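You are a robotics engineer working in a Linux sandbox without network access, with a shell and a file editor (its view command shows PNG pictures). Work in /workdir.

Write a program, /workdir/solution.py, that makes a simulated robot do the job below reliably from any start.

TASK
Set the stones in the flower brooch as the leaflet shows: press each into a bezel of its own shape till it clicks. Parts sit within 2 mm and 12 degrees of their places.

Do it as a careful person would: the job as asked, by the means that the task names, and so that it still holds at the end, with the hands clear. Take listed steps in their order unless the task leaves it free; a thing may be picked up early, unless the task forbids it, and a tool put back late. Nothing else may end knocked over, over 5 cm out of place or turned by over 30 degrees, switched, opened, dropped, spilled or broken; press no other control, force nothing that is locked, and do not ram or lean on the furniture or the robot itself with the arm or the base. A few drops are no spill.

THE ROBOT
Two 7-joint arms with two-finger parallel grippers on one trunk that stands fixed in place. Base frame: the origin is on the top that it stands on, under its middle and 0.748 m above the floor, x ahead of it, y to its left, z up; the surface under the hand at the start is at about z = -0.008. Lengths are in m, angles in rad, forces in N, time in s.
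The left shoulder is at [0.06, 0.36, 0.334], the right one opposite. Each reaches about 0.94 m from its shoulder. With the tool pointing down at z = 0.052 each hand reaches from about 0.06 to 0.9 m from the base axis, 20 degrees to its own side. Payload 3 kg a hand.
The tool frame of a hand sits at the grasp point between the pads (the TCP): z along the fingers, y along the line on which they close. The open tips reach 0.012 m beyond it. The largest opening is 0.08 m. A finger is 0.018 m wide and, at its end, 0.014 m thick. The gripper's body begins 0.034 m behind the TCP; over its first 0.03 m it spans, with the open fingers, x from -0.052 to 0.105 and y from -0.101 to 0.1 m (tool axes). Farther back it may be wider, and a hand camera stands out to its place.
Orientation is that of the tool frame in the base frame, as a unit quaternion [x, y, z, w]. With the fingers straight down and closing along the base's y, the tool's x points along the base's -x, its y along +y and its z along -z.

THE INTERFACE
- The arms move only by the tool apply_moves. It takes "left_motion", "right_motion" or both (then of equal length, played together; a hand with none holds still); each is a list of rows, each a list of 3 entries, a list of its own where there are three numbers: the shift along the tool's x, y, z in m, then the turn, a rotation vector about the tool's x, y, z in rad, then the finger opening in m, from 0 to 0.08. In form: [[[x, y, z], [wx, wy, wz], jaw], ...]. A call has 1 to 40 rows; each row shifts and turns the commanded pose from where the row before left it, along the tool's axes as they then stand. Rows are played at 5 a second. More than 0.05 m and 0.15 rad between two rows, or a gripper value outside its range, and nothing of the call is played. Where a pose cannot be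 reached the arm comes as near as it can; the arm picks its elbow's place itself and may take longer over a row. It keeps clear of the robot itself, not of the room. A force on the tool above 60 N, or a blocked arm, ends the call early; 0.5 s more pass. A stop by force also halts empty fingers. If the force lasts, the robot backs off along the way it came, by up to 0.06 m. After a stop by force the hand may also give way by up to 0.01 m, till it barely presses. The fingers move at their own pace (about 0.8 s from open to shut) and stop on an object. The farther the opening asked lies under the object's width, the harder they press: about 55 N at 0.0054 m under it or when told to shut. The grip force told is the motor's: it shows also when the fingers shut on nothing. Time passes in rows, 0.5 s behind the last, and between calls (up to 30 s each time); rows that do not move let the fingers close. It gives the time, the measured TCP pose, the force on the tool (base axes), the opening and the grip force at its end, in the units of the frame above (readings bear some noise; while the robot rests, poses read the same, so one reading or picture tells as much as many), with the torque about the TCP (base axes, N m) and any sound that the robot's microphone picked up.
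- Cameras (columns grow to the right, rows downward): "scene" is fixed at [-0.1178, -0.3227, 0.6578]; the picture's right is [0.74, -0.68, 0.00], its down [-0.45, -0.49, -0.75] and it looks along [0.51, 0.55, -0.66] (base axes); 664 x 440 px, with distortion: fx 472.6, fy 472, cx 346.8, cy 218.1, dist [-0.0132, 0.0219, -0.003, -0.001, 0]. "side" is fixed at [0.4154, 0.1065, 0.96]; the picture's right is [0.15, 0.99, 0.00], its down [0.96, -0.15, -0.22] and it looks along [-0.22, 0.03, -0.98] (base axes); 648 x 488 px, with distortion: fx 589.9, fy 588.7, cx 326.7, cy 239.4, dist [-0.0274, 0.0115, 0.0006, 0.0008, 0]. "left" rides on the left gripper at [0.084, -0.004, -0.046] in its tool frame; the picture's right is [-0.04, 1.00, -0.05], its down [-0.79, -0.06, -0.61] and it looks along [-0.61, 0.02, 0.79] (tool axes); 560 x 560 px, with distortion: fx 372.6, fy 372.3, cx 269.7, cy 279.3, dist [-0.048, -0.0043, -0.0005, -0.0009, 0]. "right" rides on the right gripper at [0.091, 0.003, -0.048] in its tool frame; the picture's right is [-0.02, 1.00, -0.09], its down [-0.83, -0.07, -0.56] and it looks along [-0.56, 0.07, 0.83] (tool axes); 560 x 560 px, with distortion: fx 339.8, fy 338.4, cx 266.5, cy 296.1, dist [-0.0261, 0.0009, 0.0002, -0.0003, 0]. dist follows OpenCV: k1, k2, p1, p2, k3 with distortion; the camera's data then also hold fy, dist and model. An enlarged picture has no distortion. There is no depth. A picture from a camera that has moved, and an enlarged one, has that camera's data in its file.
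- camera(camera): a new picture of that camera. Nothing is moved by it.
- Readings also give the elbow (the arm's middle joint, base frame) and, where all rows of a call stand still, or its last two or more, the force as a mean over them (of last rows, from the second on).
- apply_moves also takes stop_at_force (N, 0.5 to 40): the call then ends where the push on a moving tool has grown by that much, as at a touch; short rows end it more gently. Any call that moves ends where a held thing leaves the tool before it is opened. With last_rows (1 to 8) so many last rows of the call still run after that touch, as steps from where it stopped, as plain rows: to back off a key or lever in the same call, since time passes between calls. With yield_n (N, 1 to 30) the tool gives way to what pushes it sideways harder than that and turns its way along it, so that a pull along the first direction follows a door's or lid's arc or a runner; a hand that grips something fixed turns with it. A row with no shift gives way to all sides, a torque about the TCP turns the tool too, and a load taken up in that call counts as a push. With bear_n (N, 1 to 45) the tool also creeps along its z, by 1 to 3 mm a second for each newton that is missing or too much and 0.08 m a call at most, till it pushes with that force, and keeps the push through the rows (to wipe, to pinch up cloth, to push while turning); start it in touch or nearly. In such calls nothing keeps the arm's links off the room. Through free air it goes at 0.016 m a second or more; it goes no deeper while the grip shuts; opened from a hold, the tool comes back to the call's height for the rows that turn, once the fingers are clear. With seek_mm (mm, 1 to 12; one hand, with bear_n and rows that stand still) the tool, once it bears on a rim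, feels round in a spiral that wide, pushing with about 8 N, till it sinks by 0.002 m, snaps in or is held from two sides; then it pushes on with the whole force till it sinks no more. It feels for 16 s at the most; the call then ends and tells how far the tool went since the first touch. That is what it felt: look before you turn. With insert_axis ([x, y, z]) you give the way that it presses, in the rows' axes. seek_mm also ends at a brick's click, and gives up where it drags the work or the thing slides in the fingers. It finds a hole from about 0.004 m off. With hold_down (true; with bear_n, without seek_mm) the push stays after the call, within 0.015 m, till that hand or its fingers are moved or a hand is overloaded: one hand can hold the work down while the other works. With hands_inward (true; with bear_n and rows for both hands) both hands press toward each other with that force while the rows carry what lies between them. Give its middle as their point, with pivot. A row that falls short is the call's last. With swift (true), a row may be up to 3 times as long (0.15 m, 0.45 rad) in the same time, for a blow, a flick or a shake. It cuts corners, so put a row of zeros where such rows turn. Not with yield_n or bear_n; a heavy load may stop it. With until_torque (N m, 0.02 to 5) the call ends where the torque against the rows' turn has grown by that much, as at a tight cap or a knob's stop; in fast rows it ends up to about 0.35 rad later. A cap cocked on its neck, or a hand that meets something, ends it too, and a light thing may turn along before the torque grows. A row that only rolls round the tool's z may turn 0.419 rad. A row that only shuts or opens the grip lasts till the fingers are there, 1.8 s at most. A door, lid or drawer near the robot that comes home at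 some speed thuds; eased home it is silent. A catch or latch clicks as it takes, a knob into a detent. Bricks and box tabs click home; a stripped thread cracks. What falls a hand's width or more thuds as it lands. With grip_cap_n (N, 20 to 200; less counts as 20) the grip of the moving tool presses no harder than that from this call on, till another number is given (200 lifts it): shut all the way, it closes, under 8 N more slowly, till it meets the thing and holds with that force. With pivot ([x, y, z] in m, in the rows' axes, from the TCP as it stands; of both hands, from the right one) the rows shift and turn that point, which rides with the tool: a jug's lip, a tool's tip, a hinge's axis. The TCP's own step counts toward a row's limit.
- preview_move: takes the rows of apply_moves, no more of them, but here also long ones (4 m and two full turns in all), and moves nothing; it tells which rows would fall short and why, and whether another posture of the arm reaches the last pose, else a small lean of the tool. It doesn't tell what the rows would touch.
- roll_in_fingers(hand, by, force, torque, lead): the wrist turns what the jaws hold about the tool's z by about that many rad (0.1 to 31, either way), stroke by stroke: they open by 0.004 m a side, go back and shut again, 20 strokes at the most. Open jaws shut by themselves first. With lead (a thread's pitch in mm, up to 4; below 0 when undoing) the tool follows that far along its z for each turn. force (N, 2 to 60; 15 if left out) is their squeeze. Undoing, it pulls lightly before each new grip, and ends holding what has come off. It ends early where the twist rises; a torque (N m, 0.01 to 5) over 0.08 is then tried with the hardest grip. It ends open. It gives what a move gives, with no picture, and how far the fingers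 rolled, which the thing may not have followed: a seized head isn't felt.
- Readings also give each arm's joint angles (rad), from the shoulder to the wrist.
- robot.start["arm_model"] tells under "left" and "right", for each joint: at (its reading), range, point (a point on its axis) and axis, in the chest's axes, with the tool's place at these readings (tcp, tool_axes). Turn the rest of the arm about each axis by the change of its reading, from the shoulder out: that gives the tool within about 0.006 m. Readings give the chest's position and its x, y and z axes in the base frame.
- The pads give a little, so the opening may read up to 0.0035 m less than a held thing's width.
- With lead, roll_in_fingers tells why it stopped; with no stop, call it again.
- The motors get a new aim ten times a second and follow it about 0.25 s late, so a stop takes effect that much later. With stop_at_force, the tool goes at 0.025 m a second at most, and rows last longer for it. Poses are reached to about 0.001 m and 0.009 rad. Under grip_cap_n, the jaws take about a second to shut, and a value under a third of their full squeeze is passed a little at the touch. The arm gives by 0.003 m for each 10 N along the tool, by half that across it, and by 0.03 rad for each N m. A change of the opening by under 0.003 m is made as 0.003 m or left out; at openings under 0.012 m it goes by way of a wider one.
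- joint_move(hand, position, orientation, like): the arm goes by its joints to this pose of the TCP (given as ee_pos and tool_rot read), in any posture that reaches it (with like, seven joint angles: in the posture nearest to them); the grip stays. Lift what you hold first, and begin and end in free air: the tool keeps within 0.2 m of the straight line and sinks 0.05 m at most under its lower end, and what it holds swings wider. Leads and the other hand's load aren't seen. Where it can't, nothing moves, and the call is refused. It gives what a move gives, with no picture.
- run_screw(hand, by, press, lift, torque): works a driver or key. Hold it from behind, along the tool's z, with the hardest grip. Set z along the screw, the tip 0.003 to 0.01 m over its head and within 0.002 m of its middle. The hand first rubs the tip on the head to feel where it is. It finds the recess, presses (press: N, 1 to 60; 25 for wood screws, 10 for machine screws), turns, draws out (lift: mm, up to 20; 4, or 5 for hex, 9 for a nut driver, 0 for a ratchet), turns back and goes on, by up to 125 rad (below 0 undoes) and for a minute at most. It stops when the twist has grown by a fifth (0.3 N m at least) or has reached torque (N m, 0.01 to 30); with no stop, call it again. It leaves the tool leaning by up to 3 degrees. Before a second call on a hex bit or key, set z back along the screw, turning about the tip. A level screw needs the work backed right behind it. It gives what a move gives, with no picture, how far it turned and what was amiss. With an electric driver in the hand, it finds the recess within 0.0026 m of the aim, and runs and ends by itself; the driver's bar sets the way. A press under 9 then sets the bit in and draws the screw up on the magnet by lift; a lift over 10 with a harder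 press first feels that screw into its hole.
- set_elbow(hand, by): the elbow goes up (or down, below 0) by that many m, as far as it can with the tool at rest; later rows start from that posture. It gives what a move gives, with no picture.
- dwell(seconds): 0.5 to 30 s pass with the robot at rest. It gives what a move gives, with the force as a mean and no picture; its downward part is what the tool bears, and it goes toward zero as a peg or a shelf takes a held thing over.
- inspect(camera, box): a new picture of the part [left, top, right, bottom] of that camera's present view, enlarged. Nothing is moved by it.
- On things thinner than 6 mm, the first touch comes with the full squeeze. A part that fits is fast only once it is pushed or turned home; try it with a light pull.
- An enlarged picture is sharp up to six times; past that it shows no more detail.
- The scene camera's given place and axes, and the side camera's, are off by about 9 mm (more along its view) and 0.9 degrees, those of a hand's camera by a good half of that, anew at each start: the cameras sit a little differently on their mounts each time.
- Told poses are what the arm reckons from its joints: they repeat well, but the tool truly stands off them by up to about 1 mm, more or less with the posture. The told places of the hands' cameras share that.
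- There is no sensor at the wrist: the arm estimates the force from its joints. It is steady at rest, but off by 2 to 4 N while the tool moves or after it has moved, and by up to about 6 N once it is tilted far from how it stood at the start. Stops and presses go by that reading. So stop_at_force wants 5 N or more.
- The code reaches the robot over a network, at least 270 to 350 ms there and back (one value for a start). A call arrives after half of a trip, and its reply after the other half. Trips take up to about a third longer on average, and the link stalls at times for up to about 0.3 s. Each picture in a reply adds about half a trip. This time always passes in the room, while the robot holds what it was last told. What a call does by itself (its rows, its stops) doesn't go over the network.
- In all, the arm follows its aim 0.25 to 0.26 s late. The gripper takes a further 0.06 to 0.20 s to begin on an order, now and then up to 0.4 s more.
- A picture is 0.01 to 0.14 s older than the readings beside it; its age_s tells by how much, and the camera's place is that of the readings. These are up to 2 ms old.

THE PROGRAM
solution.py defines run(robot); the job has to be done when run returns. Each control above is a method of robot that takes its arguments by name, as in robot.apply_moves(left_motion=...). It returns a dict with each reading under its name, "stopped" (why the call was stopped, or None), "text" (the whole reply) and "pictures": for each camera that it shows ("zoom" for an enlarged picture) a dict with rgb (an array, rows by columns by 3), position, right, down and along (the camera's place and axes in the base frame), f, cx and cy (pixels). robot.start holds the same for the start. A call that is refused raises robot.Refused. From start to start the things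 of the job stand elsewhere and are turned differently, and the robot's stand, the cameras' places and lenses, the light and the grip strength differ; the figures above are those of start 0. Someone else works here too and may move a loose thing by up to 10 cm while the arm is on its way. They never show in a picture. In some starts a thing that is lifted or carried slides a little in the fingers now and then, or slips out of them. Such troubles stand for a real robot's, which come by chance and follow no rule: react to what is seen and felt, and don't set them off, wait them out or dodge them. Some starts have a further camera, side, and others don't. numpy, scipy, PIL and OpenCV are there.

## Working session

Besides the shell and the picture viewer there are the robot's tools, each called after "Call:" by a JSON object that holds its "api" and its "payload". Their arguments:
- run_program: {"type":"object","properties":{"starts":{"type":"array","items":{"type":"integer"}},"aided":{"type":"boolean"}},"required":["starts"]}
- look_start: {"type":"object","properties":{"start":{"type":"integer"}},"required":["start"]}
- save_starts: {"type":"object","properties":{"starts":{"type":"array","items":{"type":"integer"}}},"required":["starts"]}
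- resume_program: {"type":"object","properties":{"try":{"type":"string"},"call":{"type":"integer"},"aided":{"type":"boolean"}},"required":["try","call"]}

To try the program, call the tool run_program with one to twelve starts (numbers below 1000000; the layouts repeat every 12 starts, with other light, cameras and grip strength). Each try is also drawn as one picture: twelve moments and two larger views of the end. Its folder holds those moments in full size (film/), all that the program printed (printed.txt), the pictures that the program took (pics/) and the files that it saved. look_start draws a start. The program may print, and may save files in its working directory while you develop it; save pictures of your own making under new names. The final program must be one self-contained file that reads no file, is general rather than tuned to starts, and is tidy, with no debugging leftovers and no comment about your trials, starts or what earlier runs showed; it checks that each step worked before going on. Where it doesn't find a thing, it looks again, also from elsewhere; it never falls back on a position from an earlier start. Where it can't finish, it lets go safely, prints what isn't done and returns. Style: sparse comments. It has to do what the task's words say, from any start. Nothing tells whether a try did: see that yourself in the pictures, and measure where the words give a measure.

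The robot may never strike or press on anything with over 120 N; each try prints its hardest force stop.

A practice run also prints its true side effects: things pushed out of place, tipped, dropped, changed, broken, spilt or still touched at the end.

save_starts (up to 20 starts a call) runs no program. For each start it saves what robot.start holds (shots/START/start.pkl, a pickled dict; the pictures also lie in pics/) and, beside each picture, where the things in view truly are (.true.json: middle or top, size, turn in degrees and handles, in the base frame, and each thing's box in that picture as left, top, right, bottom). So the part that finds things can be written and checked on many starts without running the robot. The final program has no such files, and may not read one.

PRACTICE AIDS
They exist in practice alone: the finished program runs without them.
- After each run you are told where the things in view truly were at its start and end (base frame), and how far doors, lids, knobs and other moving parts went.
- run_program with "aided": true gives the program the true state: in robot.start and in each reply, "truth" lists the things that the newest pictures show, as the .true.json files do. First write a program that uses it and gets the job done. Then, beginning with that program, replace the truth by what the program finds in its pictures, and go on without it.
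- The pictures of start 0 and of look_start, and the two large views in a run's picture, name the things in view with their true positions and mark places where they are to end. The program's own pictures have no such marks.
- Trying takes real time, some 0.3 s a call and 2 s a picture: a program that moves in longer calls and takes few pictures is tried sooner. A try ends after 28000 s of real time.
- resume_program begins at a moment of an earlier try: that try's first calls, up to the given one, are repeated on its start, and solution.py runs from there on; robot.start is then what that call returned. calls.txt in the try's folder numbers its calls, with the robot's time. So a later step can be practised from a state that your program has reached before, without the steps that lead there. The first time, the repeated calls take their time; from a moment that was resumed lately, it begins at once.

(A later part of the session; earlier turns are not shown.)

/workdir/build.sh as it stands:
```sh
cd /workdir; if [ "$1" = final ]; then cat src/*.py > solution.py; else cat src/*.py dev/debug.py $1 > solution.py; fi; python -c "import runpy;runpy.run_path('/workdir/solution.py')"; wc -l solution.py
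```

```bash
cd /workdir && cat src/55_room.py src/60_arm.py
```

```text
# ---------------------------------------------------------------- obstacles

def prism(T, outline, top):
    """Bounding planes (normal, offset) of an upright convex prism."""
    n = at_height(outward(outline), 0) @ T[:3, :3].T
    return np.vstack([np.column_stack([n, dot(n, carry(T, at_height(outline, 0)))]), [0, 0, 1, top]])


def hull_of(P):
    hull = cv2.convexHull((P[:, :2] / MM).astype(np.float32))
    return cv2.convexHull(cv2.approxPolyDP(hull, 0.3, True))[:, 0] * MM


def gap_to(planes, P):
    return (P @ planes[:, :3].T - planes[:, 3]).max(-1)


def gap_to_any(solids, P):
    return np.min([gap_to(planes, P) for planes in solids], 0)


def gap_to_balls(balls, P):
    return (cdist(P.reshape(-1, 3), balls[:, :3]) - balls[:, 3]).min(1).reshape(P.shape[:-1])


def box_points(low, high, step=1.0, sides=2):
    """Grid points of a box that lie on at least so many of its sides."""
    axes = [np.linspace(a, b, int(np.ceil((b - a) / step)) + 1) for a, b in zip(low, high)]
    P = np.stack(np.meshgrid(*axes), -1).reshape(-1, 3)
    return P[(np.isclose(P, low) | np.isclose(P, high)).sum(1) >= sides]


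TIP = 0.012
PALM = np.vstack([box_points((-0.022, -0.103, -0.11), (0.022, 0.103, -0.033), 0.02),
                  box_points((-0.052, -0.025, -0.085), (-0.03, 0.025, -0.0465), 0.025)])
CAMERA = box_points((-0.02, -0.013, -0.038), (0.02, 0.013, -0.01), 0.03)
FINGERTIP = box_points((-0.0088, 0, -0.006), (0.0088, 0.014, TIP), 0.003, 1)
FINGER = box_points((-0.0105, 0.008, -0.033), (0.0105, 0.026, -0.007), 0.03)


def both_fingers(P, jaw):
    return [(P + (0, jaw / 2, 0)) * (1, side, 1) for side in (1, -1)]


def column_gap(tools, jaw, shoulder):
    """How far the hand is from where the robot stops it, on the way to either arm's column."""
    palm, tip = (0, 0.082, -0.054, 0.124), (0, jaw / 2 + 0.008, 0.003, 0.114)
    balls = np.vstack([(0, 0, -0.07, 0.157), (0.098, 0, -0.07, 0.116), (0, 0, -0.156, 0.154),
                       palm, tip, np.multiply([palm, tip], (1, -1, 1, 1))])
    x, y, z = np.moveaxis(apply(tools, balls[:, :3]), -1, 0)
    return np.linalg.norm([x - shoulder[0], np.abs(y) - abs(shoulder[1]), np.minimum(0, z - 0.05)], axis=0) - balls[:, 3]


# The trunk's pole and the backs of the arms' bases, as spheres (x, y, z, radius).
BODY = np.array([(0.025 - 0.19 * z, 0, z, 0.025) for z in np.arange(0.08, 0.9, 0.025)]
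                + [(-0.02, y, 0.034, 0.095) for y in (-0.36, 0.36)])
# The pole's foot, the space behind it and its bracket; the plates that the arms stand on.
TRUNK = [prism(np.eye(4), ngon(16, 0.056), 0.06), np.array([[0, 1, 0, 0.01], [0, -1, 0, 0.01], [0.98, 0, 0.19, 0]]),
         np.vstack([prism(flat(-0.01, 0, 0), rectangle(0.16, 0.05), 0.106), (0, 0, -1, -0.09)])]
PLATES = [prism(flat(0.025, y, 0), rectangle(0.27, 0.21), 0.0) for y in (-0.36, 0.36)]
# Space kept free beyond the right shoulder, and ahead of the work until the leaflets have been measured.
SIDE_WALL = [np.array([[0, 1, 0, -0.51]]), np.array([[0.25, 0.97, 0, -0.48]])]
UNSEEN = [np.array([[-1, 0, 0, -0.66]]), np.array([[-0.88, 0, 0.47, -0.34], [0, 0, 1, 0.28]])]


class Room:
    """What is known of the things on the table."""

    def __init__(self):
        self.block, self.scale, self.table = None, 1.0, 0.0
        self.leaflets, self.other_kit, self.tiara = UNSEEN, [], []
        self.loose, self.seated = [], {}

    @property
    def level(self):
        """Height of the TCP at which a held stone passes over the finished brooch."""
        return self.table + TABLE_DEPTH * self.scale + 0.046

    @property
    def tall(self):
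        return TRUNK + SIDE_WALL + self.leaflets + self.tiara

    def grounds(self, margin=0.0):
        top, s = self.block[2, 3], self.scale
        steps = [(BOARD, -MAT_DEPTH), (BLOCK, 0), (BROOCH, RIM)]
        return ([np.array([[0, 0, 1, self.table]])] + PLATES + self.other_kit
                + [prism(self.block, grown(outline * s, margin), top + z * s) for outline, z in steps])

    def ground_at(self, P):
        tops = [planes[-1, 3] for planes in self.grounds() if gap_to(planes, np.append(P[:2], -1)) < 0]
        return np.append(P[:2], max(tops))

    def hover(self, stone):
        """How far the stone's lowest point is off the ground round its middle; on the brooch, any height goes."""
        if self.on_block(stone.middle):
            return max(0.0, self.block[2, 3] - stone.bottom)
        return min(abs(stone.bottom - self.ground_at(stone.middle[:2] + d)[2]) for d in ngon(4, 5 * MM))

    def admits(self, stone):
        """Whether a loose stone can lie like this: not sunk into the block, nor in a seated one."""
        return (not (self.on_block(stone.middle) and self.hover(stone) > 2 * MM)
                and all(np.linalg.norm(other.middle - stone.middle) > 8 * MM for other in self.seated.values()))

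    def low(self, but=None):
        stones = [stone for stone in self.loose if stone.trust > SURE] + list(self.seated.values())
        return self.grounds(1.5 * MM) + [stone.footprint for stone in stones if stone is not but]

    def move_block(self, block):
        self.seated = {i: stone.within(block @ inv(self.block)) for i, stone in self.seated.items()}
        self.block = block

    def seat(self, i, block=None):
        return (self.block if block is None else block) @ bezel_frame(i, self.scale)

    def empty(self, kind):
        return [i for i, bezel in enumerate(BEZELS) if bezel[0] == kind and i not in self.seated]

    def surplus(self, kind):
        return sum(stone.kind == kind and stone.trust > SURE for stone in self.loose) - len(self.empty(kind))

    def on_block(self, P):
        return self.ground_at(P)[2] > self.block[2, 3] - MM

    def note_stone(self, stone, trust):
        twins = [other for other in self.loose if apart(other.middle, stone.middle) < 0.011]
        if trust >= max([PLAUSIBLE] + [twin.trust for twin in twins]):
            stone.trust = trust
            self.loose = [other for other in self.loose if other not in twins] + [stone]

    def note_leaflets(self, sheets):
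        self.leaflets = [] if sheets else UNSEEN
        for T, width in sheets:
            face = T[:3, :3] @ unit((-1, 0, LEAFLET_SLOPE))
            tent = prism(T, rectangle(0.3, width) + (0.147, 0), self.table + LEAFLET_HEIGHT)
            wall = prism(T, rectangle(0.3, width + 0.1) + (0.35, 0), 2.0)
            self.leaflets += [np.vstack([tent, np.append(face, face @ T[:3, 3] + 2 * MM)]), wall]
            for side in (1, -1):
                # Past the outermost sheets, the wall may come forward.
                if all(side * T[1, 3] >= side * other[1, 3] for other, _ in sheets):
                    corner = T @ flat(0.18, side * width / 2, 0, side * 0.26)
                    self.leaflets.append(-np.append(corner[:3, 0], corner[:3, 0] @ corner[:3, 3])[None])

    def note_other_kit(self, views):
        """The blue board beside the work: what lies on it belongs to another job."""
        z = self.block[2, 3] - MAT_DEPTH * self.scale
        mat = carry(self.block, along_loop(at_height(grown(BOARD, -0.015), -MAT_DEPTH), 0.01)[0] * self.scale)
        xy = np.vstack([blue_ground(view, mat, z) for view in views])
        if len(xy) > 50:
            centre, (a, b), angle = cv2.minAreaRect(xy.astype(np.float32))
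            T = flat(*centre, 0, np.radians(angle))
            if abs(T[:3, 0] @ self.block[:3, 0]) < 0.7:
                T, a, b = T @ flat(0, 0, 0, np.pi / 2), b, a
            near = np.sign(T[:3, 0] @ (self.block[:3, 3] - T[:3, 3]))
            self.other_kit = [prism(T, rectangle(a + 0.004, b + 0.004), z + 0.014)]
            self.tiara = [prism(T, rectangle(0.16, 0.16) + (near * (a / 2 - 0.195), 0), z + 0.07)]


# ---------------------------------------------------------------- one arm

class Setback(Exception):
    """A step did not work out; the job looks again and goes on from what it sees."""


class NoWay(Setback):
    """The arm did not set out, because no way was found."""


def camera_pose(pic):
    return frame(pic["position"], Rot.from_matrix(np.column_stack([pic["right"], pic["down"], pic["along"]])).as_rotvec())


PARKED = {"left": flat(0.37, 0.73, 0.43, 0.87) @ DOWN, "right": flat(0.48, -0.24, 0.43, 0.28) @ DOWN}
NEAR = 0.02 * UP
CLEARANCE = 6 * MM


class Arm:
    def __init__(self, robot, side, room):
        self.robot, self.side, self.room, self.other = robot, side, room, None
        self.chain = Chain(robot.start, side)
        self.lens = robot.start["pictures"][side]
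        self.clicked = False
        self.note(robot.start)
        self.aim, self.jaw = self.pose, 0.08
        self.told = self.mount = inv(self.pose) @ camera_pose(self.lens)
        self.rests = self.chain.postures(PARKED[side], 200)
        self.rests = self.rests[self.link_gap(self.chain.forward(self.rests)[1], BODY) > 0.02]
        self.rest_centres = self.chain.forward(self.rests)[1]
        self.shunned, self.missed = deque(maxlen=20), []
        self.dice = np.random.default_rng(0)

    def note(self, reply):
        position, turn, angles, self.width = (reply[f"{self.side}_{name}"] for name in ("ee_pos", "tool_rot", "joint angles", "width"))
        self.pose, self.q = frame(position, Rot.from_quat(turn).as_rotvec()), np.array(angles)
        for sound in re.findall("snap|click|pop", str(reply.get("heard"))):
            self.clicked = sound != "pop"
        return not reply.get("stopped") and not any("out of reach" in key for key in reply)

    # -- what is free

    @property
    def hand(self):
        return np.vstack([PALM, carry(self.mount, CAMERA)])

    def balls(self, q):
        """The body and this arm in the posture q, as obstacles to the other arm."""
        return np.vstack([BODY, np.column_stack([self.chain.forward(q)[1], self.chain.radius])])

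    def link_gap(self, centres, balls):
        link, radius = self.chain.link, self.chain.radius
        moving, inner, outer = (link > 0) & (link < 6), link < 2, np.arange(len(link)) >= np.searchsorted(link, 5) - 2
        P = centres[:, moving]
        gap = np.min([gap_to_any(self.room.tall, P), gap_to_balls(balls, P) - self.chain.berth[moving],
                      P[..., 2] - self.room.table - 0.03], 0)
        own = np.linalg.norm(centres[:, outer, None] - centres[:, None, inner], axis=-1) - radius[outer, None] - radius[inner]
        return np.minimum((gap - radius[moving]).min(1), own.min((1, 2))) - 8 * MM

    def hand_gap(self, tools, jaw, balls):
        tools = tools[..., None, :, :]
        P = apply(tools, np.vstack([self.hand, box_points((-0.01, -0.028, 0.015), (0.01, 0.028, 0.015))]))
        gaps = gap_to_any(self.room.tall, P), gap_to_balls(balls, P) - 6 * MM, column_gap(tools, jaw, self.chain.shoulder)
        return np.min([gap.min(-1) for gap in gaps], 0)

    def fits(self, T, jaws, solids):
        """Whether the hand at T, with each of these openings, is clear of the solids and of the leaflets."""
        tips = carry(T, np.vstack([P for jaw in jaws for P in both_fingers(FINGERTIP, jaw)]))
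        close = [planes for planes in solids + self.room.tall if gap_to(planes, T[:3, 3]) < 0.06]
        if close and gap_to_any(close, tips).min() < 0.3 * MM:
            return False
        return gap_to_any(solids, carry(T, np.vstack([self.hand, *both_fingers(FINGER, max(jaws))]))).min() > 2 * MM

    def rest(self, work):
        """The parked posture that leaves the other arm most room over the point work."""
        column = np.array([(*work[:2], z, 0) for z in (0.2, 0.27, 0.34, 0.41, 0.5)])
        space = (gap_to_balls(column, self.rest_centres) - self.chain.radius).min(1)
        return self.rests[np.argmin(self.chain.strain(self.rests) - 60 * np.minimum(space, 0.13)
                                    + 2 * (np.abs(self.rests - self.q).max(1) > 0.1))]

    def free_postures(self, T, jaw, balls):
        """The postures that reach T clear of everything, and how awkward and cramped each is."""
        gap = self.hand_gap(T, jaw, balls)
        Q = self.chain.postures(T) if gap > CLEARANCE else np.zeros((0, 7))
        for q in self.shunned:
            Q = Q[np.abs(Q - q).max(1) > 0.15]
        if not len(Q):
            return Q, np.zeros(0)
        spare = np.minimum(gap, self.link_gap(self.chain.forward(Q)[1], balls)) - CLEARANCE
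        return Q[spare > 0], self.chain.strain(Q[spare > 0]) + 2 * np.exp(-spare[spare > 0] / CLEARANCE)

    def above(self, T):
        return shifted(T, max(0.0, self.room.level - T[2, 3]) * UP)

    def reach(self, T, jaw=0.0, slant=0.0):
        """Cost of working at T, and the posture above it (off by slant) from which to come down; infinite where that can't be."""
        balls = self.other.balls(self.other.rest(T[:3, 3] + slant))
        low, low_cost = high, high_cost = self.free_postures(T, jaw, balls)
        if len(low) and T[2, 3] < self.room.level:
            high, high_cost = self.free_postures(self.above(shifted(T, slant)), jaw, balls)
        if not len(high):
            return np.inf, None
        change = cdist(high, low, "chebyshev")
        cost = np.where(change < 0.6, low_cost + 2 * change, np.inf).min(1) + 0.15 * np.abs(high - self.q).sum(1) + 0.3 * high_cost
        misses = sum(apart(miss[:3, 3], T[:3, 3]) < 0.01 and np.abs(miss - T)[:3, :3].max() < 0.1 for miss in self.missed)
        return cost.min() + 3 * misses, high[cost.argmin()]

    def route(self, goal):
        """Postures that lead to goal by straight joint moves, high enough and clear of everything."""
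        balls = self.other.balls(self.other.q)

        def gaps(Q):
            tools, centres = self.chain.forward(Q)
            return tools[:, :3, 3], np.array([self.link_gap(centres, balls).min(), self.hand_gap(tools, self.jaw, balls).min(),
                                              tools[:, 2, 3].min() - self.room.level + 0.012])

        def free(a, b):
            p, gap = gaps(np.linspace(a, b, 3 + int(np.abs(b - a).max() / 0.04)))
            return ((gap > least).all() and np.linalg.norm(p - np.linspace(p[0], p[-1], len(p)), axis=1).max() < 0.15
                    and p[:, 2].min() > min(p[0, 2], p[-1, 2]) - 0.035)

        def grow(tree, via):
            nearest = sorted(tree, key=lambda path: np.abs(path[-1] - via).sum())[:3]
            for path, part in [(path, 1) for path in tree[:1] + nearest] + [(nearest[0], part) for part in (0.5, 0.25, 0.1)]:
                q = path[-1] + part * (via - path[-1])
                if free(path[-1], q):
                    tree.append(path + [q])
                    return tree[-1] if part == 1 else None

        ends, least = gaps(np.array([self.q, goal]))
        least = np.minimum(least - 3 * MM, (0.01, 0.01, CLEARANCE))
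        if free(self.q, goal):
            return [goal]
        onward, backward = [[self.q]], [[goal]]
        for spread in np.linspace(0.01, 1, 400):
            least = np.minimum(least, max(4 * MM, 0.012 - 0.016 * spread))
            t = np.clip(self.dice.normal(0.5, 0.15 + 2 * spread), 0, 1)
            blend = self.q + t * (goal - self.q) + self.dice.normal(0, 0.4 * spread, 7)
            T = self.chain.forward(blend)[0]
            T[:3, 3] = ends[0] + t * (ends[1] - ends[0]) + self.dice.uniform((-0.2, -0.2, 0), (0.2, 0.2, 0.35)) * spread ** 0.7
            Q, _ = self.free_postures(T, self.jaw, balls)
            if len(Q):
                via = Q[np.abs(Q - blend).sum(1).argmin()]
                head, tail = grow(onward, via), grow(backward, via)
                if head and tail:
                    path = head + tail[-2::-1]
                    for i in range(len(path) - 2, 0, -1):
                        if free(path[i - 1], path[i + 1]):
                            del path[i]
                    return path[1:]
        self.shunned.append(goal)
        raise NoWay("no clear way for the arm")

    # -- moving

    def slide(self, T, step=0.01, **options):
        """Moves the tool on a straight line; tells whether it got there."""
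        shift, turn = T[:3, 3] - self.aim[:3, 3], rotvec(inv(self.aim) @ T)
        n = int(np.clip(np.ceil(max(np.linalg.norm(shift) / step, np.linalg.norm(turn) / 0.1)), 1, 40))
        rows = [[(shift / n @ (self.aim @ frame(w=turn * i / n))[:3, :3]).tolist(), (turn / n).tolist(), self.jaw]
                for i in range(n)]
        arrived = self.note(self.robot.apply_moves(**{f"{self.side}_motion": rows}, **options))
        self.aim = T if arrived else shifted(T, self.pose[:3, 3] - T[:3, 3])
        return arrived

    def creep(self, T, force):
        """Slides slowly till the measured pose is at T; tells whether nothing was in the way."""
        for _ in range(2):
            astray = np.linalg.norm(self.pose[:3, 3] - T[:3, 3]) > 0.4 * MM
            if astray and not self.slide(shifted(T, self.aim[:3, 3] - self.pose[:3, 3]), 3 * MM, stop_at_force=force):
                return False
        return True

    def bear_down(self, T):
        """From a touch over T, presses ever harder till there is a click, and eases off."""
        touch = shifted(self.aim, (self.pose[2, 3] - self.aim[2, 3]) * UP)
        # For each newton the arm yields upward and a little away from its shoulder.
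        give = 0.42 * MM * (UP + 0.27 * unit((T[:3, 3] - self.chain.shoulder) * (1, 1, 0)))
        for force in (12, 20, 28, 37, 47):
            if self.clicked or not self.slide(shifted(touch, -force * give), 1.5 * MM) or apart(self.pose[:3, 3], T[:3, 3]) > 3.5 * MM:
                break
        self.slide(shifted(self.aim, self.pose[:3, 3] - self.aim[:3, 3]), 4 * MM)

    def grip(self, jaw):
        if abs(jaw - self.jaw) > 0.5 * MM:
            self.jaw = float(jaw)
            self.slide(self.aim)

    def jump(self, T, q):
        try:
            arrived = self.note(self.robot.joint_move(hand=self.side, position=T[:3, 3].tolist(), like=q.tolist(),
                                                      orientation=Rot.from_matrix(T[:3, :3]).as_quat().tolist()))
        except self.robot.Refused as refusal:
            self.shunned.append(q)
            raise NoWay(f"a move was refused: {refusal}")
        self.aim = T if arrived else self.pose
        if not arrived:
            raise Setback("a move was cut short")

    def nudge(self, T):
        """A short move through free air that keeps the posture."""
        Q = self.chain.postures(T, 400)
        change = np.abs(Q - self.q).max(1, initial=0)
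        if len(Q) and change.min() < 0.7:
            with suppress(NoWay):
                return self.jump(T, Q[change.argmin()])
        if not self.slide(T, stop_at_force=10):
            self.missed.append(T)
            raise Setback("a short move was cut short")

    def rise(self):
        if self.aim[2, 3] < self.room.level - 2 * MM:
            top = self.above(self.aim)
            self.slide(shifted(self.aim, np.minimum(NEAR, top[2, 3] - self.aim[2, 3])))
            if self.aim[2, 3] < self.room.level - 2 * MM:
                try:
                    self.nudge(top)
                except Setback:
                    self.slide(top)

    def follow(self, T, q):
        self.rise()
        for _ in range(4):
            for via in self.route(q)[:-1]:
                self.jump(self.chain.forward(via)[0], via)
                if np.abs(self.q - via).max() > 0.25:
                    break
            else:
                return self.jump(T, q)
        raise Setback("the arm keeps taking another posture")

    def park(self, work):
        q = self.rest(work)
        while np.abs(q - self.q).max() > 0.15:
            try:
                return self.follow(PARKED[self.side], q)
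            except NoWay:
                if self.aim[2, 3] > 0.35 or not self.slide(shifted(self.aim, 0.1 * UP), stop_at_force=10):
                    raise

    def travel(self, T):
        """Goes to T, or to the travelling height above it, once the other arm has made room."""
        work = T[:3, 3]
        try:
            self.other.park(work)
        except NoWay:
            self.park(self.other.pose[:3, 3])
            self.other.park(work)
        for attempt in range(5):
            with suppress(NoWay):
                if attempt == 2:
                    self.park(self.other.pose[:3, 3])
                cost, q = self.reach(T)
                if cost == np.inf:
                    break
                return self.follow(self.above(T), q)
        self.missed.append(T)
        raise Setback("a pose is out of reach")

    # -- looking

    def point_camera(self, eye, target, yaw=0.0):
        """Brings the camera as near to eye as it can, looking at target."""
        home = unit((self.chain.shoulder + (0.3, 0, 0) - eye) * (1, 1, 0))
        for pull, lift, turn in sorted(product(np.arange(0, 0.3, 0.04), (0, 0.06, 0.15), (0, 0.5, -0.5, 1, -1)),
                                       key=lambda o: o[0] + o[1] + 0.1 * abs(o[2])):
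            place = eye + pull * home + lift * UP
            T = flat(0, 0, 0, yaw + turn) @ DOWN
            T = frame(w=Rot.align_vectors([unit(target - place)], [(T @ self.mount)[:3, 2]])[0].as_rotvec()) @ T
            T = shifted(T, place - (T @ self.mount)[:3, 3])
            if self.reach(T)[0] < 8:
                return self.travel(T)
        raise Setback("no place to look from")

    def look(self, point=None, radius=0.0):
        """A picture of what lies within radius of point, or of all that the camera sees."""
        size = np.array(self.lens["rgb"].shape[1::-1])
        box = np.append((0, 0), size)
        if point is not None:
            x, y, depth = carry(inv(self.pose @ self.mount), point)
            zoom = self.lens["f"] / max(depth, 0.02)
            half = int(np.clip(radius * zoom, size.min() / 12, size.min() / 2))
            middle = np.clip(np.round([x * zoom + self.lens["cx"], y * zoom + self.lens["cy"]]), half, size - half)
            box = np.append(middle - half, middle + half)
        pic = self.robot.inspect(camera=self.side, box=box.astype(int).tolist())["pictures"]["zoom"]
        view = View(pic, camera_pose(pic) @ inv(self.told), self.mount, self.width)
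        if self.mount is not self.told:
            for part in both_fingers(FINGERTIP * 1.05, self.width - 0.6 * MM) + both_fingers(FINGER * (1, 1.2, 1), self.width - 4 * MM):
                view.hide(carry(view.tool, part))
        return view

    def look_at_fingers(self):
        views = []
        for jaw, places, radius in ((0.05, (-0.03, 0.03), 0.024), (0.02, (0,), 0.032)):
            self.grip(jaw)
            views += [self.look(carry(self.pose, (0, y, 0.002)), radius) for y in places]
        return views
```

```bash
cd /workdir && cat src/65_grasp.py; sed -n 1,240p src/70_job.py
```

```text
# ---------------------------------------------------------------- ways to hold a stone

PLAY = 6 * MM
# Ever rougher grasps for a stone in a tight place: how far out on the pads it may sit, lift and sweeps (mm).
LAST_RESORTS = [(7, 0, [0]), (7, 2, [0]), (7, 0, [12, -12, 24, -24]), (14, 0, [10, -10, 24, -24]), (14, 3, [0, 10, -10])]


class Grasp(namedtuple("Grasp", "cost tool width square low sweep", defaults=[0.0])):
    @property
    def jaws(self):
        """The openings that the fingers pass, the widest first."""
        return np.linspace(min(0.08, self.width + PLAY + 2 * abs(self.sweep)), self.width, 3 if self.sweep else 2)

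    def aside(self, sweep, lift):
        """The same grasp, higher and off centre: one finger sweeps the stone to the middle as it closes."""
        return self._replace(tool=shifted(self.tool @ frame((0, sweep, 0)), lift * UP), square=False, sweep=sweep)


def contacts(P, d):
    """Where jaws that close along d meet the points P: the two spots, width, skew, and whether they meet two faces."""
    span = P @ d
    a, b = P[span > span.max() - 0.3 * MM], P[span < span.min() + 0.3 * MM]
    skew = np.arccos(min(1, unit(a.mean(0) - b.mean(0)) @ d))
    return (a.mean(0), b.mean(0)), np.ptp(span), skew, min(len(a), len(b)) > 1 and skew < 0.1


def pinches(stone, block):
    """Ways to close the fingers on a stone: cost, direction, the two spots that they touch and the width."""
    R = stone.pose[:3, :3]
    girdle = carry(stone.pose, at_height(OUTLINE[stone.kind] * stone.scale, (4.0 + 1.55 * np.cos(stone.tilt)) * MM))
    first = np.arctan2(R[2, 0], -R[2, 1]) if np.sin(stone.tilt) > 0.2 else 0.0
    half_turn = at_height(ngon(24, 1), 0)[:12]
    for d in carry(flat(0, 0, 0, first), half_turn) @ R.T:
        spots, width, skew, faces = contacts(girdle, d)
        yield 0.0 if faces else 0.3 + 5 * skew + 2 * (skew > 0.3), d, spots, width
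    depth = SOLID[stone.kind][:, 2].max() * stone.scale
    yield 0.5, R[:, 2], carry(stone.pose, [0 * UP, depth * UP]), depth
    for d in half_turn @ block[:3, :3].T:
        spots, width, skew, _ = contacts(stone.corners, d)
        yield 3 + 5 * skew, d, spots, width


def grasps(stone, block, spread=7 * MM):
    """Tool poses that hold the stone; a square one leaves its foot free and level, ready for the bezel."""
    for (cost, across, (a, b), width), side, roll in product(pinches(stone, block), (1, -1), (0, 0.17, -0.17)):
        y = unit(side * across + roll * UP)
        if abs(y[2]) > 0.25:
            continue
        x = unit(np.cross(UP, y))
        plumb = frame((a + b) / 2)
        plumb[:3, :3] = np.column_stack([x, y, np.cross(x, y)])
        stagger, _, drop = np.abs((a - b) / 2 @ plumb[:3, :3])
        tips = box_points((-0.0088, -width / 2 - 0.017, TIP), (0.0088, width / 2 + 0.017, TIP))
        for lean, offset in product(np.radians([0, 10, -10, 20, -20, 26, 30, 33, -30, -40, -46, -50, -53]),
                                    np.array([0, 3, -3, 6.5, -6.5]) * MM):
            along = 6.5 * MM * np.sin(lean) + offset
            if abs(along) > 7 * MM or abs(offset) + stagger > spread or (roll and (offset or abs(lean) > 0.4)):
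                continue
            depth = 0.6 * stagger * abs(np.sin(lean)) + drop * np.cos(lean) - 10.3 * MM
            T = plumb @ frame(w=(0, -lean, 0)) @ frame((-along, 0, depth))
            lift = max(0.0, stone.bottom + 0.7 * MM - carry(T, tips)[:, 2].min())
            if lift * np.cos(lean) + abs(roll) * width / 2 < 2 * MM:
                square = cost == lean == roll == 0 and abs(offset) < 4 * MM and stone.tilt < 0.1
                loose_bite = (100 + 600 * (drop > MM)) * lift
                yield Grasp(cost + 0.6 * abs(lean) + 8 * abs(roll) + 3 * abs(y[2]) + 200 * abs(offset) + loose_bite,
                            shifted(T, lift * UP), width, square, min(a[2], b[2]) < stone.bottom + 3 * MM)


class Shove(namedtuple("Shove", "cost tool jaw on_top")):
    @property
    def lift(self):
        """The shift that takes the fingertips clear over the stone."""
        return (0.005 if self.on_top else 0.02) * UP


def pushes(stone, stroke):
    """Shoves in which the shut fingertips stand just behind the stone."""
    ahead = flat(*stone.middle[:2], stone.bottom, np.arctan2(stroke[1], stroke[0]))
    behind = carry(inv(ahead), stone.corners)[:, 0].min() - 3 * MM
    for turn, skew, lean in product(*map(np.radians, ([0, 90, 180, 270], [0, 14, -14], [0, 15, -15, 22, 28, -30, -42]))):
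        T = flat(0, 0, 0, turn + skew) @ DOWN @ frame(w=(0, -lean, 0))
        tips = carry(T, np.vstack(both_fingers(FINGERTIP, 0)))
        for aside in (0, 0.4, -0.4, 0.85, -0.85) if T[0, 2] < 0.3 else ():
            y = aside * np.ptp(tips[:, 1]) / 2 - 7 * MM * T[1, 2]
            x = behind - tips[np.abs(tips[:, 1] + y) < 9 * MM, 0].max()
            tool = ahead @ shifted(T, (x, y, 1.5 * MM - tips[:, 2].min()))
            yield Shove(2 * abs(lean) + 5 * abs(skew) + 4 * aside ** 2, tool, 0, False)


def drags(stone, stroke):
    """Shoves in which the lowest edge of one fingertip rests on top of the stone."""
    ahead = flat(*stone.middle[:2], stone.corners[:, 2].max(), np.arctan2(stroke[1], stroke[0]))
    for turn, lean in product(np.radians(np.arange(-84, 85, 12)), np.radians([10, 22, 29, 35, -30, -44, -50, -56])):
        T = flat(0, 0, 0, turn + np.pi * (lean > 0)) @ DOWN @ frame(w=(0, -lean, 0))
        for jaw, (x, cost) in product((0, 0.035, 0.07), ((-MM, 2), (2.5 * MM, 5))):
            edge = carry(T, (np.copysign(0.0088, lean), np.copysign(jaw / 2 + 0.009, -T[0, 1]), TIP))
            yield Shove(cost + abs(lean) + 0.5 * abs(turn) + 10 * jaw, ahead @ shifted(T, (x, 0, 0) - edge), jaw, True)


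LEANS = np.array([DOWN @ frame(w=(0, -lean, 0)) for lean in np.radians(np.arange(-56, 39, 2))])


def landings(arm, held):
    """Ways to let go of a held stone over the origin, with their cost: upright is best, then on its side."""
    up = LEANS[:, 2, :3]
    bottom, tips, hand = ((up @ P.T).min(1) for P in (held.corners, FINGERTIP, arm.hand))
    lift = np.max([0.3 * MM - bottom, 0.8 * MM - tips, 2.5 * MM - hand], 0)
    tilt = np.degrees(np.arccos(np.clip(up @ held.pose[:3, 2], -1, 1)))
    on_end = up @ held.middle - bottom > 8.5 * MM * held.scale
    cost = np.min([tilt / 40 + (tilt / 35) ** 4, 6 + ((tilt - 88) / 8) ** 2 + 10 * on_end, 12 + (180 - tilt) / 20], 0)
    cost += ((lift + bottom) / (3.5 * MM)) ** 2
    return [(cost[i], shifted(LEANS[i], np.append(-carry(LEANS[i], held.middle)[:2], lift[i]))) for i in np.argsort(cost)[:4]]


def seatings(room, arm, held, width):
    """Ways to bring a squarely held stone into an empty bezel: cost, bezel and the turn within it."""
    ways, solids, count = [], room.low(), SYMMETRY[held.kind]
    for i, k in product(room.empty(held.kind), range(0, count, 2 if count > 12 else 1)):
        turn = flat(0, 0, 0, k * 2 * np.pi / count)
        T = room.seat(i) @ turn @ inv(held.pose)
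        if arm.fits(T, (width - 2 * MM, width + 4 * MM), solids):
            ways.append((arm.reach(T)[0], i, turn))
    return [way for way in ways if way[0] < np.inf]


# ---------------------------------------------------------------- the job

OVERVIEWS = np.array([(0.3, 0.14, 0.55), (0.3, -0.05, 0.55), (0.28, 0.3, 0.45), (0.35, -0.25, 0.55)])
SURVEY_EYES = np.array([(0, -0.08, 0.5), (0.06, 0.08, 0.45), (-0.08, 0, 0.45), (0.05, -0.2, 0.45)])


class Job:
    def __init__(self, robot):
        self.room = Room()
        self.right, self.left = self.arms = [Arm(robot, side, self.room) for side in ("right", "left")]
        self.right.other, self.left.other = self.left, self.right
        self.holder = self.held = self.grasp = None
        self.ready, self.stale, self.surveys, self.letdowns = False, True, 0, []
        self.mishaps = (Setback, robot.Refused)
        self.dice = np.random.default_rng(0)

    # -- getting to know the place

    def prepare(self):
        room, right, left = self.room, self.right, self.left
        for arm in self.arms:
            arm.slide(shifted(arm.aim, max(0, 0.38 - arm.aim[2, 3]) * UP), 0.04)
        for arm in (left, right):
            arm.park(OVERVIEWS[0])
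            arm.mount = arm.told
            fingers = arm.look_at_fingers()
            arm.mount, share = mount_from_fingers(fingers, arm.told)
            if share < 0.5:
                raise Setback("a hand camera could not be calibrated")
        block, scale = self.find_block(0.02)
        views = [right.look(block[:3, 3], 0.11)]
        block = facing(views[0], block, scale)
        _, room.block, room.scale, _ = fit_mount(fingers, views, right.told, block, scale, right.mount)
        ahead = self.look_ahead()
        self.note_surroundings(ahead)
        for side in (1, -1):
            right.point_camera(carry(block, (side * 0.11, -0.03, 0.17)), block[:3, 3], yaw_of(block) + np.pi / 2 + side * 1.3)
            views.append(right.look(block[:3, 3], 0.1))
        right.mount, room.block, room.scale, share = fit_mount(fingers, views, right.told, room.block, room.scale, right.mount)
        if share < 0.6:
            raise Setback("the brooch's block could not be measured")
        room.table = room.block[2, 3] - TABLE_DEPTH * room.scale
        for view in ahead:
            view.cam = view.tool @ right.mount
        self.note_surroundings(ahead)
        self.ready = True

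    def find_block(self, z):
        self.right.grip(0.08)
        for eye in OVERVIEWS:
            self.right.point_camera(eye, eye * (1, 1, 0) + (0.07, 0, 0))
            found = spot_block(self.right.look(), z)
            if found:
                return found
        raise Setback("the brooch is not in sight")

    def look_ahead(self):
        views = []
        for y in self.room.block[1, 3] + np.array([-0.3, -0.14, 0.02, 0.18]):
            self.right.point_camera(np.array([0.3, y, 0.52]), np.array([0.5, y, 0]))
            views.append(self.right.look())
        return views

    def note_surroundings(self, views):
        points = np.vstack([stereo_points(*pair) for pair in combinations(views, 2)])
        self.room.note_leaflets(find_leaflets(points, self.room.table, self.room.block[1, 3] - 0.17))
        self.room.note_other_kit(views[:1])

    def track_block(self, view, reach):
        """The block's pose as the view shows it, or None where it isn't near its last place."""
        room = self.room
        for stone in room.seated.values():
            view.hide(stone.corners)

        def place(x, _):
            return scaled(inv(view.cam) @ room.block @ frame(x[:3], x[3:]), room.scale)

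        sigma, far = [5 * MM, 5 * MM, 0.7 * MM, 0.002, 0.002, 0.05], max(21, reach * view.px_per_m(room.block[:3, 3]))
        x, share = best_fit((fit_edges([view], lambda *_: BLOCK_EDGES, place, sigma, [*first, 5, 3, 2])
                             for first in ([8], [], [far, 14, 8], [18, 12, 8])), 0.9)
        if share < 0.5:
            return None
        seen = room.block @ frame(x[:3], x[3:])
        room.move_block(flat(*seen[:2, 3], room.block[2, 3], yaw_of(seen)))
        return seen

    def survey(self, kind):
        """Looks the table over for loose stones, each time from another place."""
        room, arm = self.room, self.right
        thorough = self.surveys > 0
        centre = carry(room.block, (0, 0.02, 0)) * (1, 1, 0)
        eye = centre + SURVEY_EYES[self.surveys % len(SURVEY_EYES)]
        self.surveys += 1
        arm.rise()
        arm.grip(0.08)
        arm.point_camera(eye, centre + (0.05, 0, 0))
        brooch = arm.look(room.block[:3, 3], 0.12)
        if self.track_block(brooch, 0.02) is None:
            block, _ = self.find_block(room.block[2, 3])
            room.move_block(block @ flat(0, 0, 0, np.pi * (block[:3, 0] @ room.block[:3, 0] < 0)))
            self.note_surroundings(self.look_ahead())
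            raise Setback("the board has moved")
        spots = []
        for x, y in product((-0.22, -0.03, 0.16), (-0.315, -0.105, 0.105, 0.315) if thorough else (-0.21, 0, 0.21)):
            view = arm.look(centre + (x, y, 0), 0.125)
            spots += [(strength, self.ground_seen(view, uv)) for strength, uv in specks(view, room.table) if view.sees(uv, 12)]
        earlier, room.loose, visited = room.loose, [], []

        def note(stone, trust):
            stone.tries = max([old.tries for old in earlier if apart(old.middle, stone.middle) < 0.011], default=0)
            room.note_stone(stone, trust - 0.15 * sum(apart(stone.middle, p) < 0.011 for p in self.letdowns))

        for strength, spot in sorted(spots, key=lambda pair: -pair[0]):
            if strength < (0.12 if thorough else 0.2) or len(visited) > 60 or min(map(room.surplus, OUTLINE)) >= int(thorough):
                break
            known = visited + [stone.middle for stone in room.loose]
            if self.may_hold_stone(spot, brooch.eye) and all(apart(spot, p) > 0.012 for p in known):
                visited.append(spot)
                stone = recognise([arm.look(spot, 0.03)], spot, 0.011, room.scale)[0]
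                note(stone, stone.merit)
        doubtful = sorted((stone for stone in room.loose if stone.trust <= SURE), key=lambda stone: -stone.trust)
        room.loose = [stone for stone in room.loose if stone not in doubtful[3:]]
        strength, spot = tinted_spot(brooch, room, kind, self.letdowns)
        if room.surplus(kind) < 0 and (thorough or strength > 0.085):
            note(Stone(kind, flat(*spot), room.scale), SURE + strength - 0.085)
        self.stale = False

    def ground_seen(self, view, uv):
        """The ground under a stone that shows at the pixel uv."""
        room = self.room
        for z in (room.block[2, 3], room.block[2, 3] - MAT_DEPTH * room.scale, room.table):
            spot = room.ground_at(view.on_plane(uv, z + 5 * MM))
            if spot[2] > z - MM:
                return spot

    def may_hold_stone(self, spot, eye):
        room = self.room
        ray = spot + np.outer((0.01, 0.04, 0.08, 0.14, 0.2), unit(eye - spot))
        return (not room.on_block(spot) and spot[0] > -0.1
                and gap_to_any(room.tall + room.other_kit, np.vstack([ray, spot - MM * UP])).min() > 0
                and gap_to_balls(self.left.balls(self.left.q), ray).min() > -0.01)

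    # -- one stone

    def viewpoint(self, stone, views):
        """An arm and a tool pose for a close, unhindered look, from another side than the views so far."""
        solids, level = self.room.low(but=stone), self.room.level
        best = (np.inf, None, None)
        stands = ((0, 0, 0), (0.05, 0, 1.0), (-0.06, 0.03, 1.0), (0.06, 0.08, 2.0), (-0.13, 0.08, 2.5))
        for arm, (ahead, lift, cost), yaw in product(self.arms, stands, np.radians(np.arange(0, 360, 30))):
            T = flat(*stone.middle[:2], level + lift, yaw + stone.tries) @ DOWN @ flat(-ahead, 0, 0)
            sight = unit((T @ arm.mount)[:3, 3] - stone.middle)
            cost += 2 * (arm is self.left) + self.dice.uniform(0, 0.5 * stone.tries)
            cost += 3 * (gap_to_any(solids, stone.corners[::3, None] + np.outer((0.008, 0.014, 0.024), sight)).min() < -MM)
            if cost + 0.5 < best[0] and all(sight @ unit(view.eye - stone.middle) < 0.77 for view in views):
                best = min(best, (cost + arm.reach(T)[0], arm, T), key=lambda option: option[0])
        if best[0] == np.inf:
            raise Setback("no place to look at a stone from")
        return best[1:]

    def examine(self, stone, kind):
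        """Finds the stone's kind and pose from two close views."""
        room, views = self.room, []
        try:
            for _ in range(2):
                arm, T = self.viewpoint(stone, views)
                arm.travel(T)
                arm.grip(0.05)
                views.append(arm.look(stone.middle, 0.032))
        except Setback:
            stone.tries += 1
            if stone.trust > SURE:
                raise
        room.loose.remove(stone)
        seen = identify(views, np.append(stone.middle[:2], stone.bottom), kind, room) if len(views) == 2 else None
        if not seen or seen.quality < (0.5 if room.on_block(seen.middle) else 0.43):
            self.letdowns.append(stone.middle)
            self.stale = stone.trust > SURE
            raise Setback("no stone shows where one was expected")
        seen.tries = stone.tries
        room.note_stone(seen, CHECKED)
        return seen

    def choose_grasp(self, stone, due):
        """An arm and a grasp: one that can go straight to the bezel, or else the best for laying the stone down anew."""
        solids, block = self.room.low(but=stone), self.room.block

        def cheapest(choices, onward):
            best = (np.inf, None, None)
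            options = [(cost + 2 * (arm is self.left) + self.dice.uniform(0, 0.3 * stone.tries), arm, grasp)
                       for (cost, grasp), arm in product(choices, self.arms)]
            for cost, arm, grasp in sorted(options, key=lambda option: option[0]):
                if cost + 0.7 < best[0] and arm.fits(grasp.tool, grasp.jaws, solids):
                    cost += arm.reach(grasp.tool, grasp.jaws[0])[0]
                    if cost + 0.3 < best[0]:
                        best = min(best, (cost + onward(arm, grasp), arm, grasp), key=lambda option: option[0])
            return best

        def seating(arm, grasp):
            return min([way[0] for way in seatings(self.room, arm, stone.within(inv(grasp.tool)), grasp.width)], default=np.inf)

        best = cheapest([(grasp.cost, grasp) for grasp in grasps(stone, block) if grasp.square and due], seating)
        if best[0] >= 10 + 3 * stone.tries:
            for spread, lift, sweeps in LAST_RESORTS:
                rated = [(grasp.cost + landings(self.right, stone.within(inv(grasp.tool)))[0][0], grasp)
                         for grasp in grasps(stone, block, spread * MM)]
                best = cheapest([(cost + 0.05 * abs(sweep), grasp.aside(sweep * MM, lift * MM))
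                                 for (cost, grasp), sweep in product(rated, sweeps)], lambda arm, grasp: 0)
                if best[0] < np.inf:
                    break
        return best[1:]

    def pick(self, arm, stone, grasp):
        arm.grip(grasp.jaws[0])
        arm.travel(grasp.tool)
        arm.nudge(shifted(grasp.tool, NEAR))
        seen = stone.fitted([arm.look(stone.middle, 0.028)], [3 * MM, 3 * MM, 0.3 * MM, 0.01, 0.01, 0.05], 4 * MM)
        T = grasp.tool
        if seen.quality > 0.4:
            T = shifted(T, (seen.middle - stone.middle) * (1, 1, 0))
        elif stone.tries < 2:
            raise Setback("the stone is no longer under the hand")
        arm.creep(T, 8)
        if np.linalg.norm(arm.pose[:3, 3] - T[:3, 3]) > 2 * MM:
            raise Setback("the fingers did not get round the stone")
        if grasp.low:
            # The fingertips have to be on the ground, or they would ride up on the stone's point.
            arm.slide(shifted(arm.aim, -5 * MM * UP), 0.6 * MM, stop_at_force=5)
        arm.grip(0)
        if not 6 * MM < arm.width < grasp.width + 2 * MM:
            arm.grip(grasp.width + PLAY)
            raise Setback("the fingers did not close on the stone")
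        if abs(arm.width - grasp.width + 1.5 * MM) > 2.5 * MM:
            grasp = grasp._replace(square=False)
        self.room.loose.remove(stone)
        short = (T[:3, 3] - arm.pose[:3, 3]) @ T[:3, :3] * (1, 0, 1) + (0, grasp.sweep, 0)
        self.holder, self.held, self.grasp = arm, stone.within(frame(short) @ inv(grasp.tool)), grasp
        arm.rise()
```

```bash
cd /workdir && sed -n 241,490p src/70_job.py
```

```text
        self.check_hold()

    def strokes(self, stone):
        """Free ways along which the stone can be pushed, with a cost that is low where it gains room."""
        room = self.room
        ground = room.ground_at(stone.middle)
        raised = [planes for planes in room.low(but=stone) + room.tall if gap_to(planes, ground - MM * UP) > 0]
        balls = np.vstack([arm.balls(arm.rest(stone.middle)) for arm in self.arms])
        for stroke in at_height(ngon(24, 0.035), 0) @ room.block[:3, :3].T:
            path = stone.middle + np.outer(np.linspace(0, 1, 6), stroke)
            gaps, end, over = gap_to_any(raised, path), path[-1], path + 0.06 * UP
            headroom = np.minimum(gap_to_any(room.tall, over), gap_to_balls(balls, over))
            level = room.ground_at(end + 0.3 * stroke)[2] == ground[2] and end[0] > min(0.05, stone.middle[0])
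            if level and gaps.min() > min(0.012, gaps[0] - MM) and headroom[-1] > min(0.1, headroom[0] - 5 * MM):
                yield 30 * apart(end, room.block[:3, 3]) - 150 * (min(0.15, headroom[-1]) + min(0.03, gaps[-1])), stroke

    def choose_shove(self, stone):
        solids, best = self.room.low(but=stone), (np.inf, None, None, None)
        options = [(cost + way.cost + 2 * (arm is self.left) + self.dice.uniform(0, 0.3 * stone.tries), arm, way, stroke)
                   for cost, stroke in self.strokes(stone) for way in (*pushes(stone, stroke), *drags(stone, stroke))
                   for arm in self.arms if column_gap(way.tool, way.jaw, arm.chain.shoulder).min() > CLEARANCE]
        for cost, arm, way, stroke in sorted(options, key=lambda option: option[0]):
            if cost + 0.7 < best[0] and all(arm.fits(shifted(way.tool, part * stroke), [way.jaw], solids) for part in (0, 0.5, 1)):
                effort = arm.reach(shifted(way.tool, stroke), way.jaw)[0]
                for lift in (0, way.lift) if cost + effort < best[0] else ():
                    effort = max(effort, arm.reach(shifted(way.tool, lift), way.jaw, stroke)[0])
                best = min(best, (cost + effort, arm, way, stroke), key=lambda option: option[0])
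        return best[1:]

    def shove(self, stone):
        """Pushes or drags a stone toward more room; tells whether there was a way to."""
        arm, way, stroke = self.choose_shove(stone)
        if not arm:
            return False
        arm.grip(way.jaw)
        arm.travel(shifted(way.tool, stroke))
        for offset in (stroke, 0):
            arm.nudge(shifted(way.tool, way.lift + offset))
        if way.on_top:
            placed = not arm.slide(shifted(arm.aim, -way.lift - 4 * MM * UP), 0.8 * MM, stop_at_force=5)
            arm.slide(shifted(arm.aim, -1.2 * MM * UP * placed))
        else:
            placed = arm.creep(way.tool, 8)
        if placed and arm.slide(shifted(arm.aim, stroke), 2.5 * MM, stop_at_force=10):
            self.room.loose.remove(stone)
            self.room.note_stone(stone.moved(0.85 * stroke), CHECKED)
        arm.slide(shifted(arm.aim, way.lift))
        arm.nudge(shifted(way.tool, way.lift + stroke))
        arm.rise()
        return True

    def check_hold(self):
        if self.holder.width < 5 * MM:
            self.let_go(0)
            raise Setback("the stone slipped out of the fingers")

    def let_go(self, jaw):
        """Opens to jaw and counts the stone as lying below."""
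        arm, stone = self.holder, self.held.within(self.holder.pose)
        self.room.note_stone(stone.moved((self.room.ground_at(stone.middle)[2] - stone.bottom) * UP), CHECKED)
        self.holder = self.held = None
        arm.grip(jaw)

    def free_spots(self):
        """Places on the mat where a stone can be taken from all sides, the best first."""
        room, s = self.room, self.room.scale
        spots = carry(room.block, box_points((-0.175, -0.06, -MAT_DEPTH), (0.175, 0.1, -MAT_DEPTH), 0.015, 0) * s)
        space = np.minimum(gap_to_any([planes for planes in room.low() if planes[-1, 3] > spots[0, 2] + MM], spots), 0.05)
        inset = np.minimum(-gap_to(prism(room.block, BOARD * s, 1), spots), 0.04)
        headroom = np.minimum(gap_to_any(room.leaflets, spots + 0.06 * UP), 0.13)
        right, left = (np.linalg.norm((spots - arm.chain.shoulder)[:, :2], axis=1) for arm in self.arms)
        merit = 3 * space + 2 * inset + headroom - np.maximum(right, 0.62) + np.minimum(left, 0.3)
        chosen = []
        for spot in spots[np.argsort(-merit)]:
            if all(np.linalg.norm(spot - other) > 0.03 for other in chosen):
                chosen.append(spot)
        return chosen[:12]

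    def lay_down(self):
        """Lays the held stone on a free spot, turned as far upright as the hand can."""
        arm, solids = self.holder, self.room.low()
        best = (np.inf, None)
        for (cost, T), (rank, spot) in product(landings(arm, self.held), enumerate(self.free_spots())):
            for yaw in np.radians(np.arange(0, 360, 20)):
                place = flat(*spot, yaw) @ T
                if cost + 0.3 * rank + 0.7 < best[0] and arm.fits(place, (self.grasp.width + 2 * PLAY,), solids):
                    best = min(best, (cost + 0.3 * rank + arm.reach(place)[0], place), key=lambda option: option[0])
        self.set_down(self.grasp.tool if best[0] == np.inf else best[1])

    def set_down(self, T):
        arm = self.holder
        arm.travel(T)
        arm.nudge(shifted(T, NEAR))
        self.check_hold()
        arm.slide(shifted(T, arm.aim[:3, 3] - arm.pose[:3, 3]), 3 * MM, stop_at_force=6)
        self.let_go(self.grasp.width + PLAY)
        arm.rise()

    def press(self):
        """Brings the held stone over a bezel, lines it up by sight and presses it home."""
        room, arm, held = self.room, self.holder, self.held
        ways = seatings(room, arm, held, self.grasp.width)
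        if not ways:
            raise Setback("no bezel is in reach")
        _, i, turn = min(ways, key=lambda way: way[0] + self.dice.uniform(0, held.tries - 1))
        T = room.seat(i) @ turn @ inv(held.pose)
        arm.travel(T)
        arm.clicked = False
        for attempt in range(4):
            self.check_hold()
            arm.nudge(shifted(T, 0.013 * UP))
            T = self.line_up(i, turn)
            if self.push_home(T, attempt):
                break
            arm.slide(shifted(arm.aim, 8 * MM * UP), 2 * MM)
        else:
            self.stale = True
            raise Setback("the stone did not click into its bezel")
        self.holder = self.held = None
        room.seated[i] = Stone(held.kind, room.seat(i) @ turn, room.scale)
        self.surveys = 0
        arm.grip(self.grasp.width + 4 * MM)
        arm.rise()

    def line_up(self, i, turn):
        """The tool pose that puts the held stone, as it now sits in the fingers, into bezel i."""
        arm = self.holder
        expected = self.held.within(arm.pose)
        wide, close = arm.look(), arm.look(expected.middle, 0.022)
        self.check_hold()
        expected = self.held.within(close.tool)
        stone = in_fingers(expected, close)
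        wide.hide(stone.corners)
        block = self.track_block(wide, 6 * MM)
        if block is None:
            self.stale = True
            raise Setback("the brooch is not where it was")
        slid = np.linalg.norm(stone.middle - expected.middle)
        if stone.quality < 0.55 - 0.1 * self.held.tries or stone.tilt > 0.14 or slid > 2.8 * MM:
            raise Setback("the stone has shifted in the fingers")
        seat = self.room.seat(i, block) @ turn
        twist = wrap(yaw_of(seat) - yaw_of(stone.pose))
        tool = shifted(arm.aim, close.tool[:3, 3] - arm.aim[:3, 3])
        return flat(*seat[:3, 3], twist * (abs(twist) > 0.02)) @ frame(-stone.pose[:3, 3]) @ tool

    def push_home(self, T, attempt):
        """Lowers the stone till it touches and presses it in; tells whether it clicked."""
        arm = self.holder
        over = shifted(T, 5 * MM * UP) @ flat((0, 1.2, -1.2, 0)[attempt] * MM, 0, 0)
        if arm.creep(over, 10):
            arm.slide(shifted(arm.aim, -0.012 * UP), 0.8 * MM, stop_at_force=6 + attempt)
        if arm.pose[2, 3] < over[2, 3] - 0.5 * MM:
            arm.bear_down(T)
        if not arm.clicked and arm.pose[2, 3] < T[2, 3] + 2.2 * MM:
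            # The stone is inside the bezel, but the fingertips may be standing on its rim: take the stone higher up.
            stone = self.held.within(arm.pose)
            arm.grip(self.grasp.width + 4 * MM)
            if arm.clicked:
                return True
            arm.creep(shifted(arm.aim, 2 * MM * UP), 10)
            arm.grip(0)
            self.held = stone.within(inv(arm.pose))
            arm.bear_down(T)
        return arm.clicked

    # -- all of them

    def candidate(self, kind):
        """The most promising stone of this kind; failing that, after a fresh survey, anything that could be one."""
        room = self.room
        stones = [stone for stone in room.loose if stone.kind == kind and stone.trust > SURE]
        if stones or not self.surveys:
            return max(stones, key=lambda stone: stone.trust + 0.4 * room.on_block(stone.middle) - 0.1 * stone.tries, default=None)
        stones = [stone for stone in room.loose if stone.trust <= SURE or (stone.trust < CHECKED and room.surplus(stone.kind) > 0)]
        return min(stones, key=lambda stone: abs(stone.trust - SURE) + 0.1 * (stone.tries + (stone.kind != kind)), default=None)

    def advance(self, kind):
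        """Takes one step toward setting a stone of this kind."""
        room = self.room
        if not self.ready:
            return self.prepare()
        if self.held:
            self.check_hold()
            return self.lay_down()
        stone = self.candidate(kind)
        if self.stale or not stone:
            return self.survey(kind)
        stone = self.examine(stone, kind)
        if stone.kind != kind:
            return
        # Beside an arm's column, a grasp that misses could knock the stone out of reach.
        if min(apart(stone.middle, arm.chain.shoulder) for arm in self.arms) < 0.145 and stone.tries % 5 < 4:
            stone.tries += 1
            if self.shove(stone):
                return
        arm, grasp = self.choose_grasp(stone, not room.on_block(stone.middle))
        stone.tries += 1
        neighbours = [other for other in room.loose if other.trust > SURE and 0 < apart(other.middle, stone.middle) < 0.045]
        if not grasp and neighbours and stone.tries % 2:
            stone = min(neighbours, key=lambda other: apart(other.middle, stone.middle) + other.tries)
            stone = self.examine(stone, stone.kind)
            arm, grasp = self.choose_grasp(stone, False)
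            stone.tries += 1
        if grasp:
            self.pick(arm, stone, grasp)
            if grasp.square:
                self.press()
        elif not self.shove(stone):
            raise Setback("the stone can't be taken where it lies")

    def work(self):
        for kind, *_ in BEZELS:
            count = len(self.room.seated)
            for _ in range(40):
                try:
                    self.advance(kind)
                except self.mishaps as setback:
                    print(f"{kind}: {setback}")
                if len(self.room.seated) > count:
                    break
            else:
                return

    def finish(self):
        for arm in self.arms:
            try:
                if arm is self.holder:
                    arm.slide(shifted(arm.aim, (self.room.table - arm.aim[2, 3]) * UP), 3 * MM, stop_at_force=6)
                    self.let_go(self.grasp.width + PLAY)
                arm.park(OVERVIEWS[0])
            except self.mishaps as setback:
                print(f"{arm.side} arm not parked: {setback}")
        missing = [bezel[0] for i, bezel in enumerate(BEZELS) if i not in self.room.seated]
        print("not set: " + ", ".join(missing) if missing else "all stones are set")


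def run(robot):
    job = Job(robot)
    try:
        job.work()
    finally:
        job.finish()
```

```bash
cd /workdir && sh build.sh final && cp solution.py tmp/final_v3.py && rm -rf tmp/src_v3 && cp -r src tmp/src_v3 && (python -m pyflakes solution.py 2>&1 | head); grep -n -E "truth|open\(|imwrite|DEBUG|pickle" solution.py; awk 'length>135' solution.py | wc -l
```

```text
1799 solution.py
python3.13: No module named pyflakes
1
```

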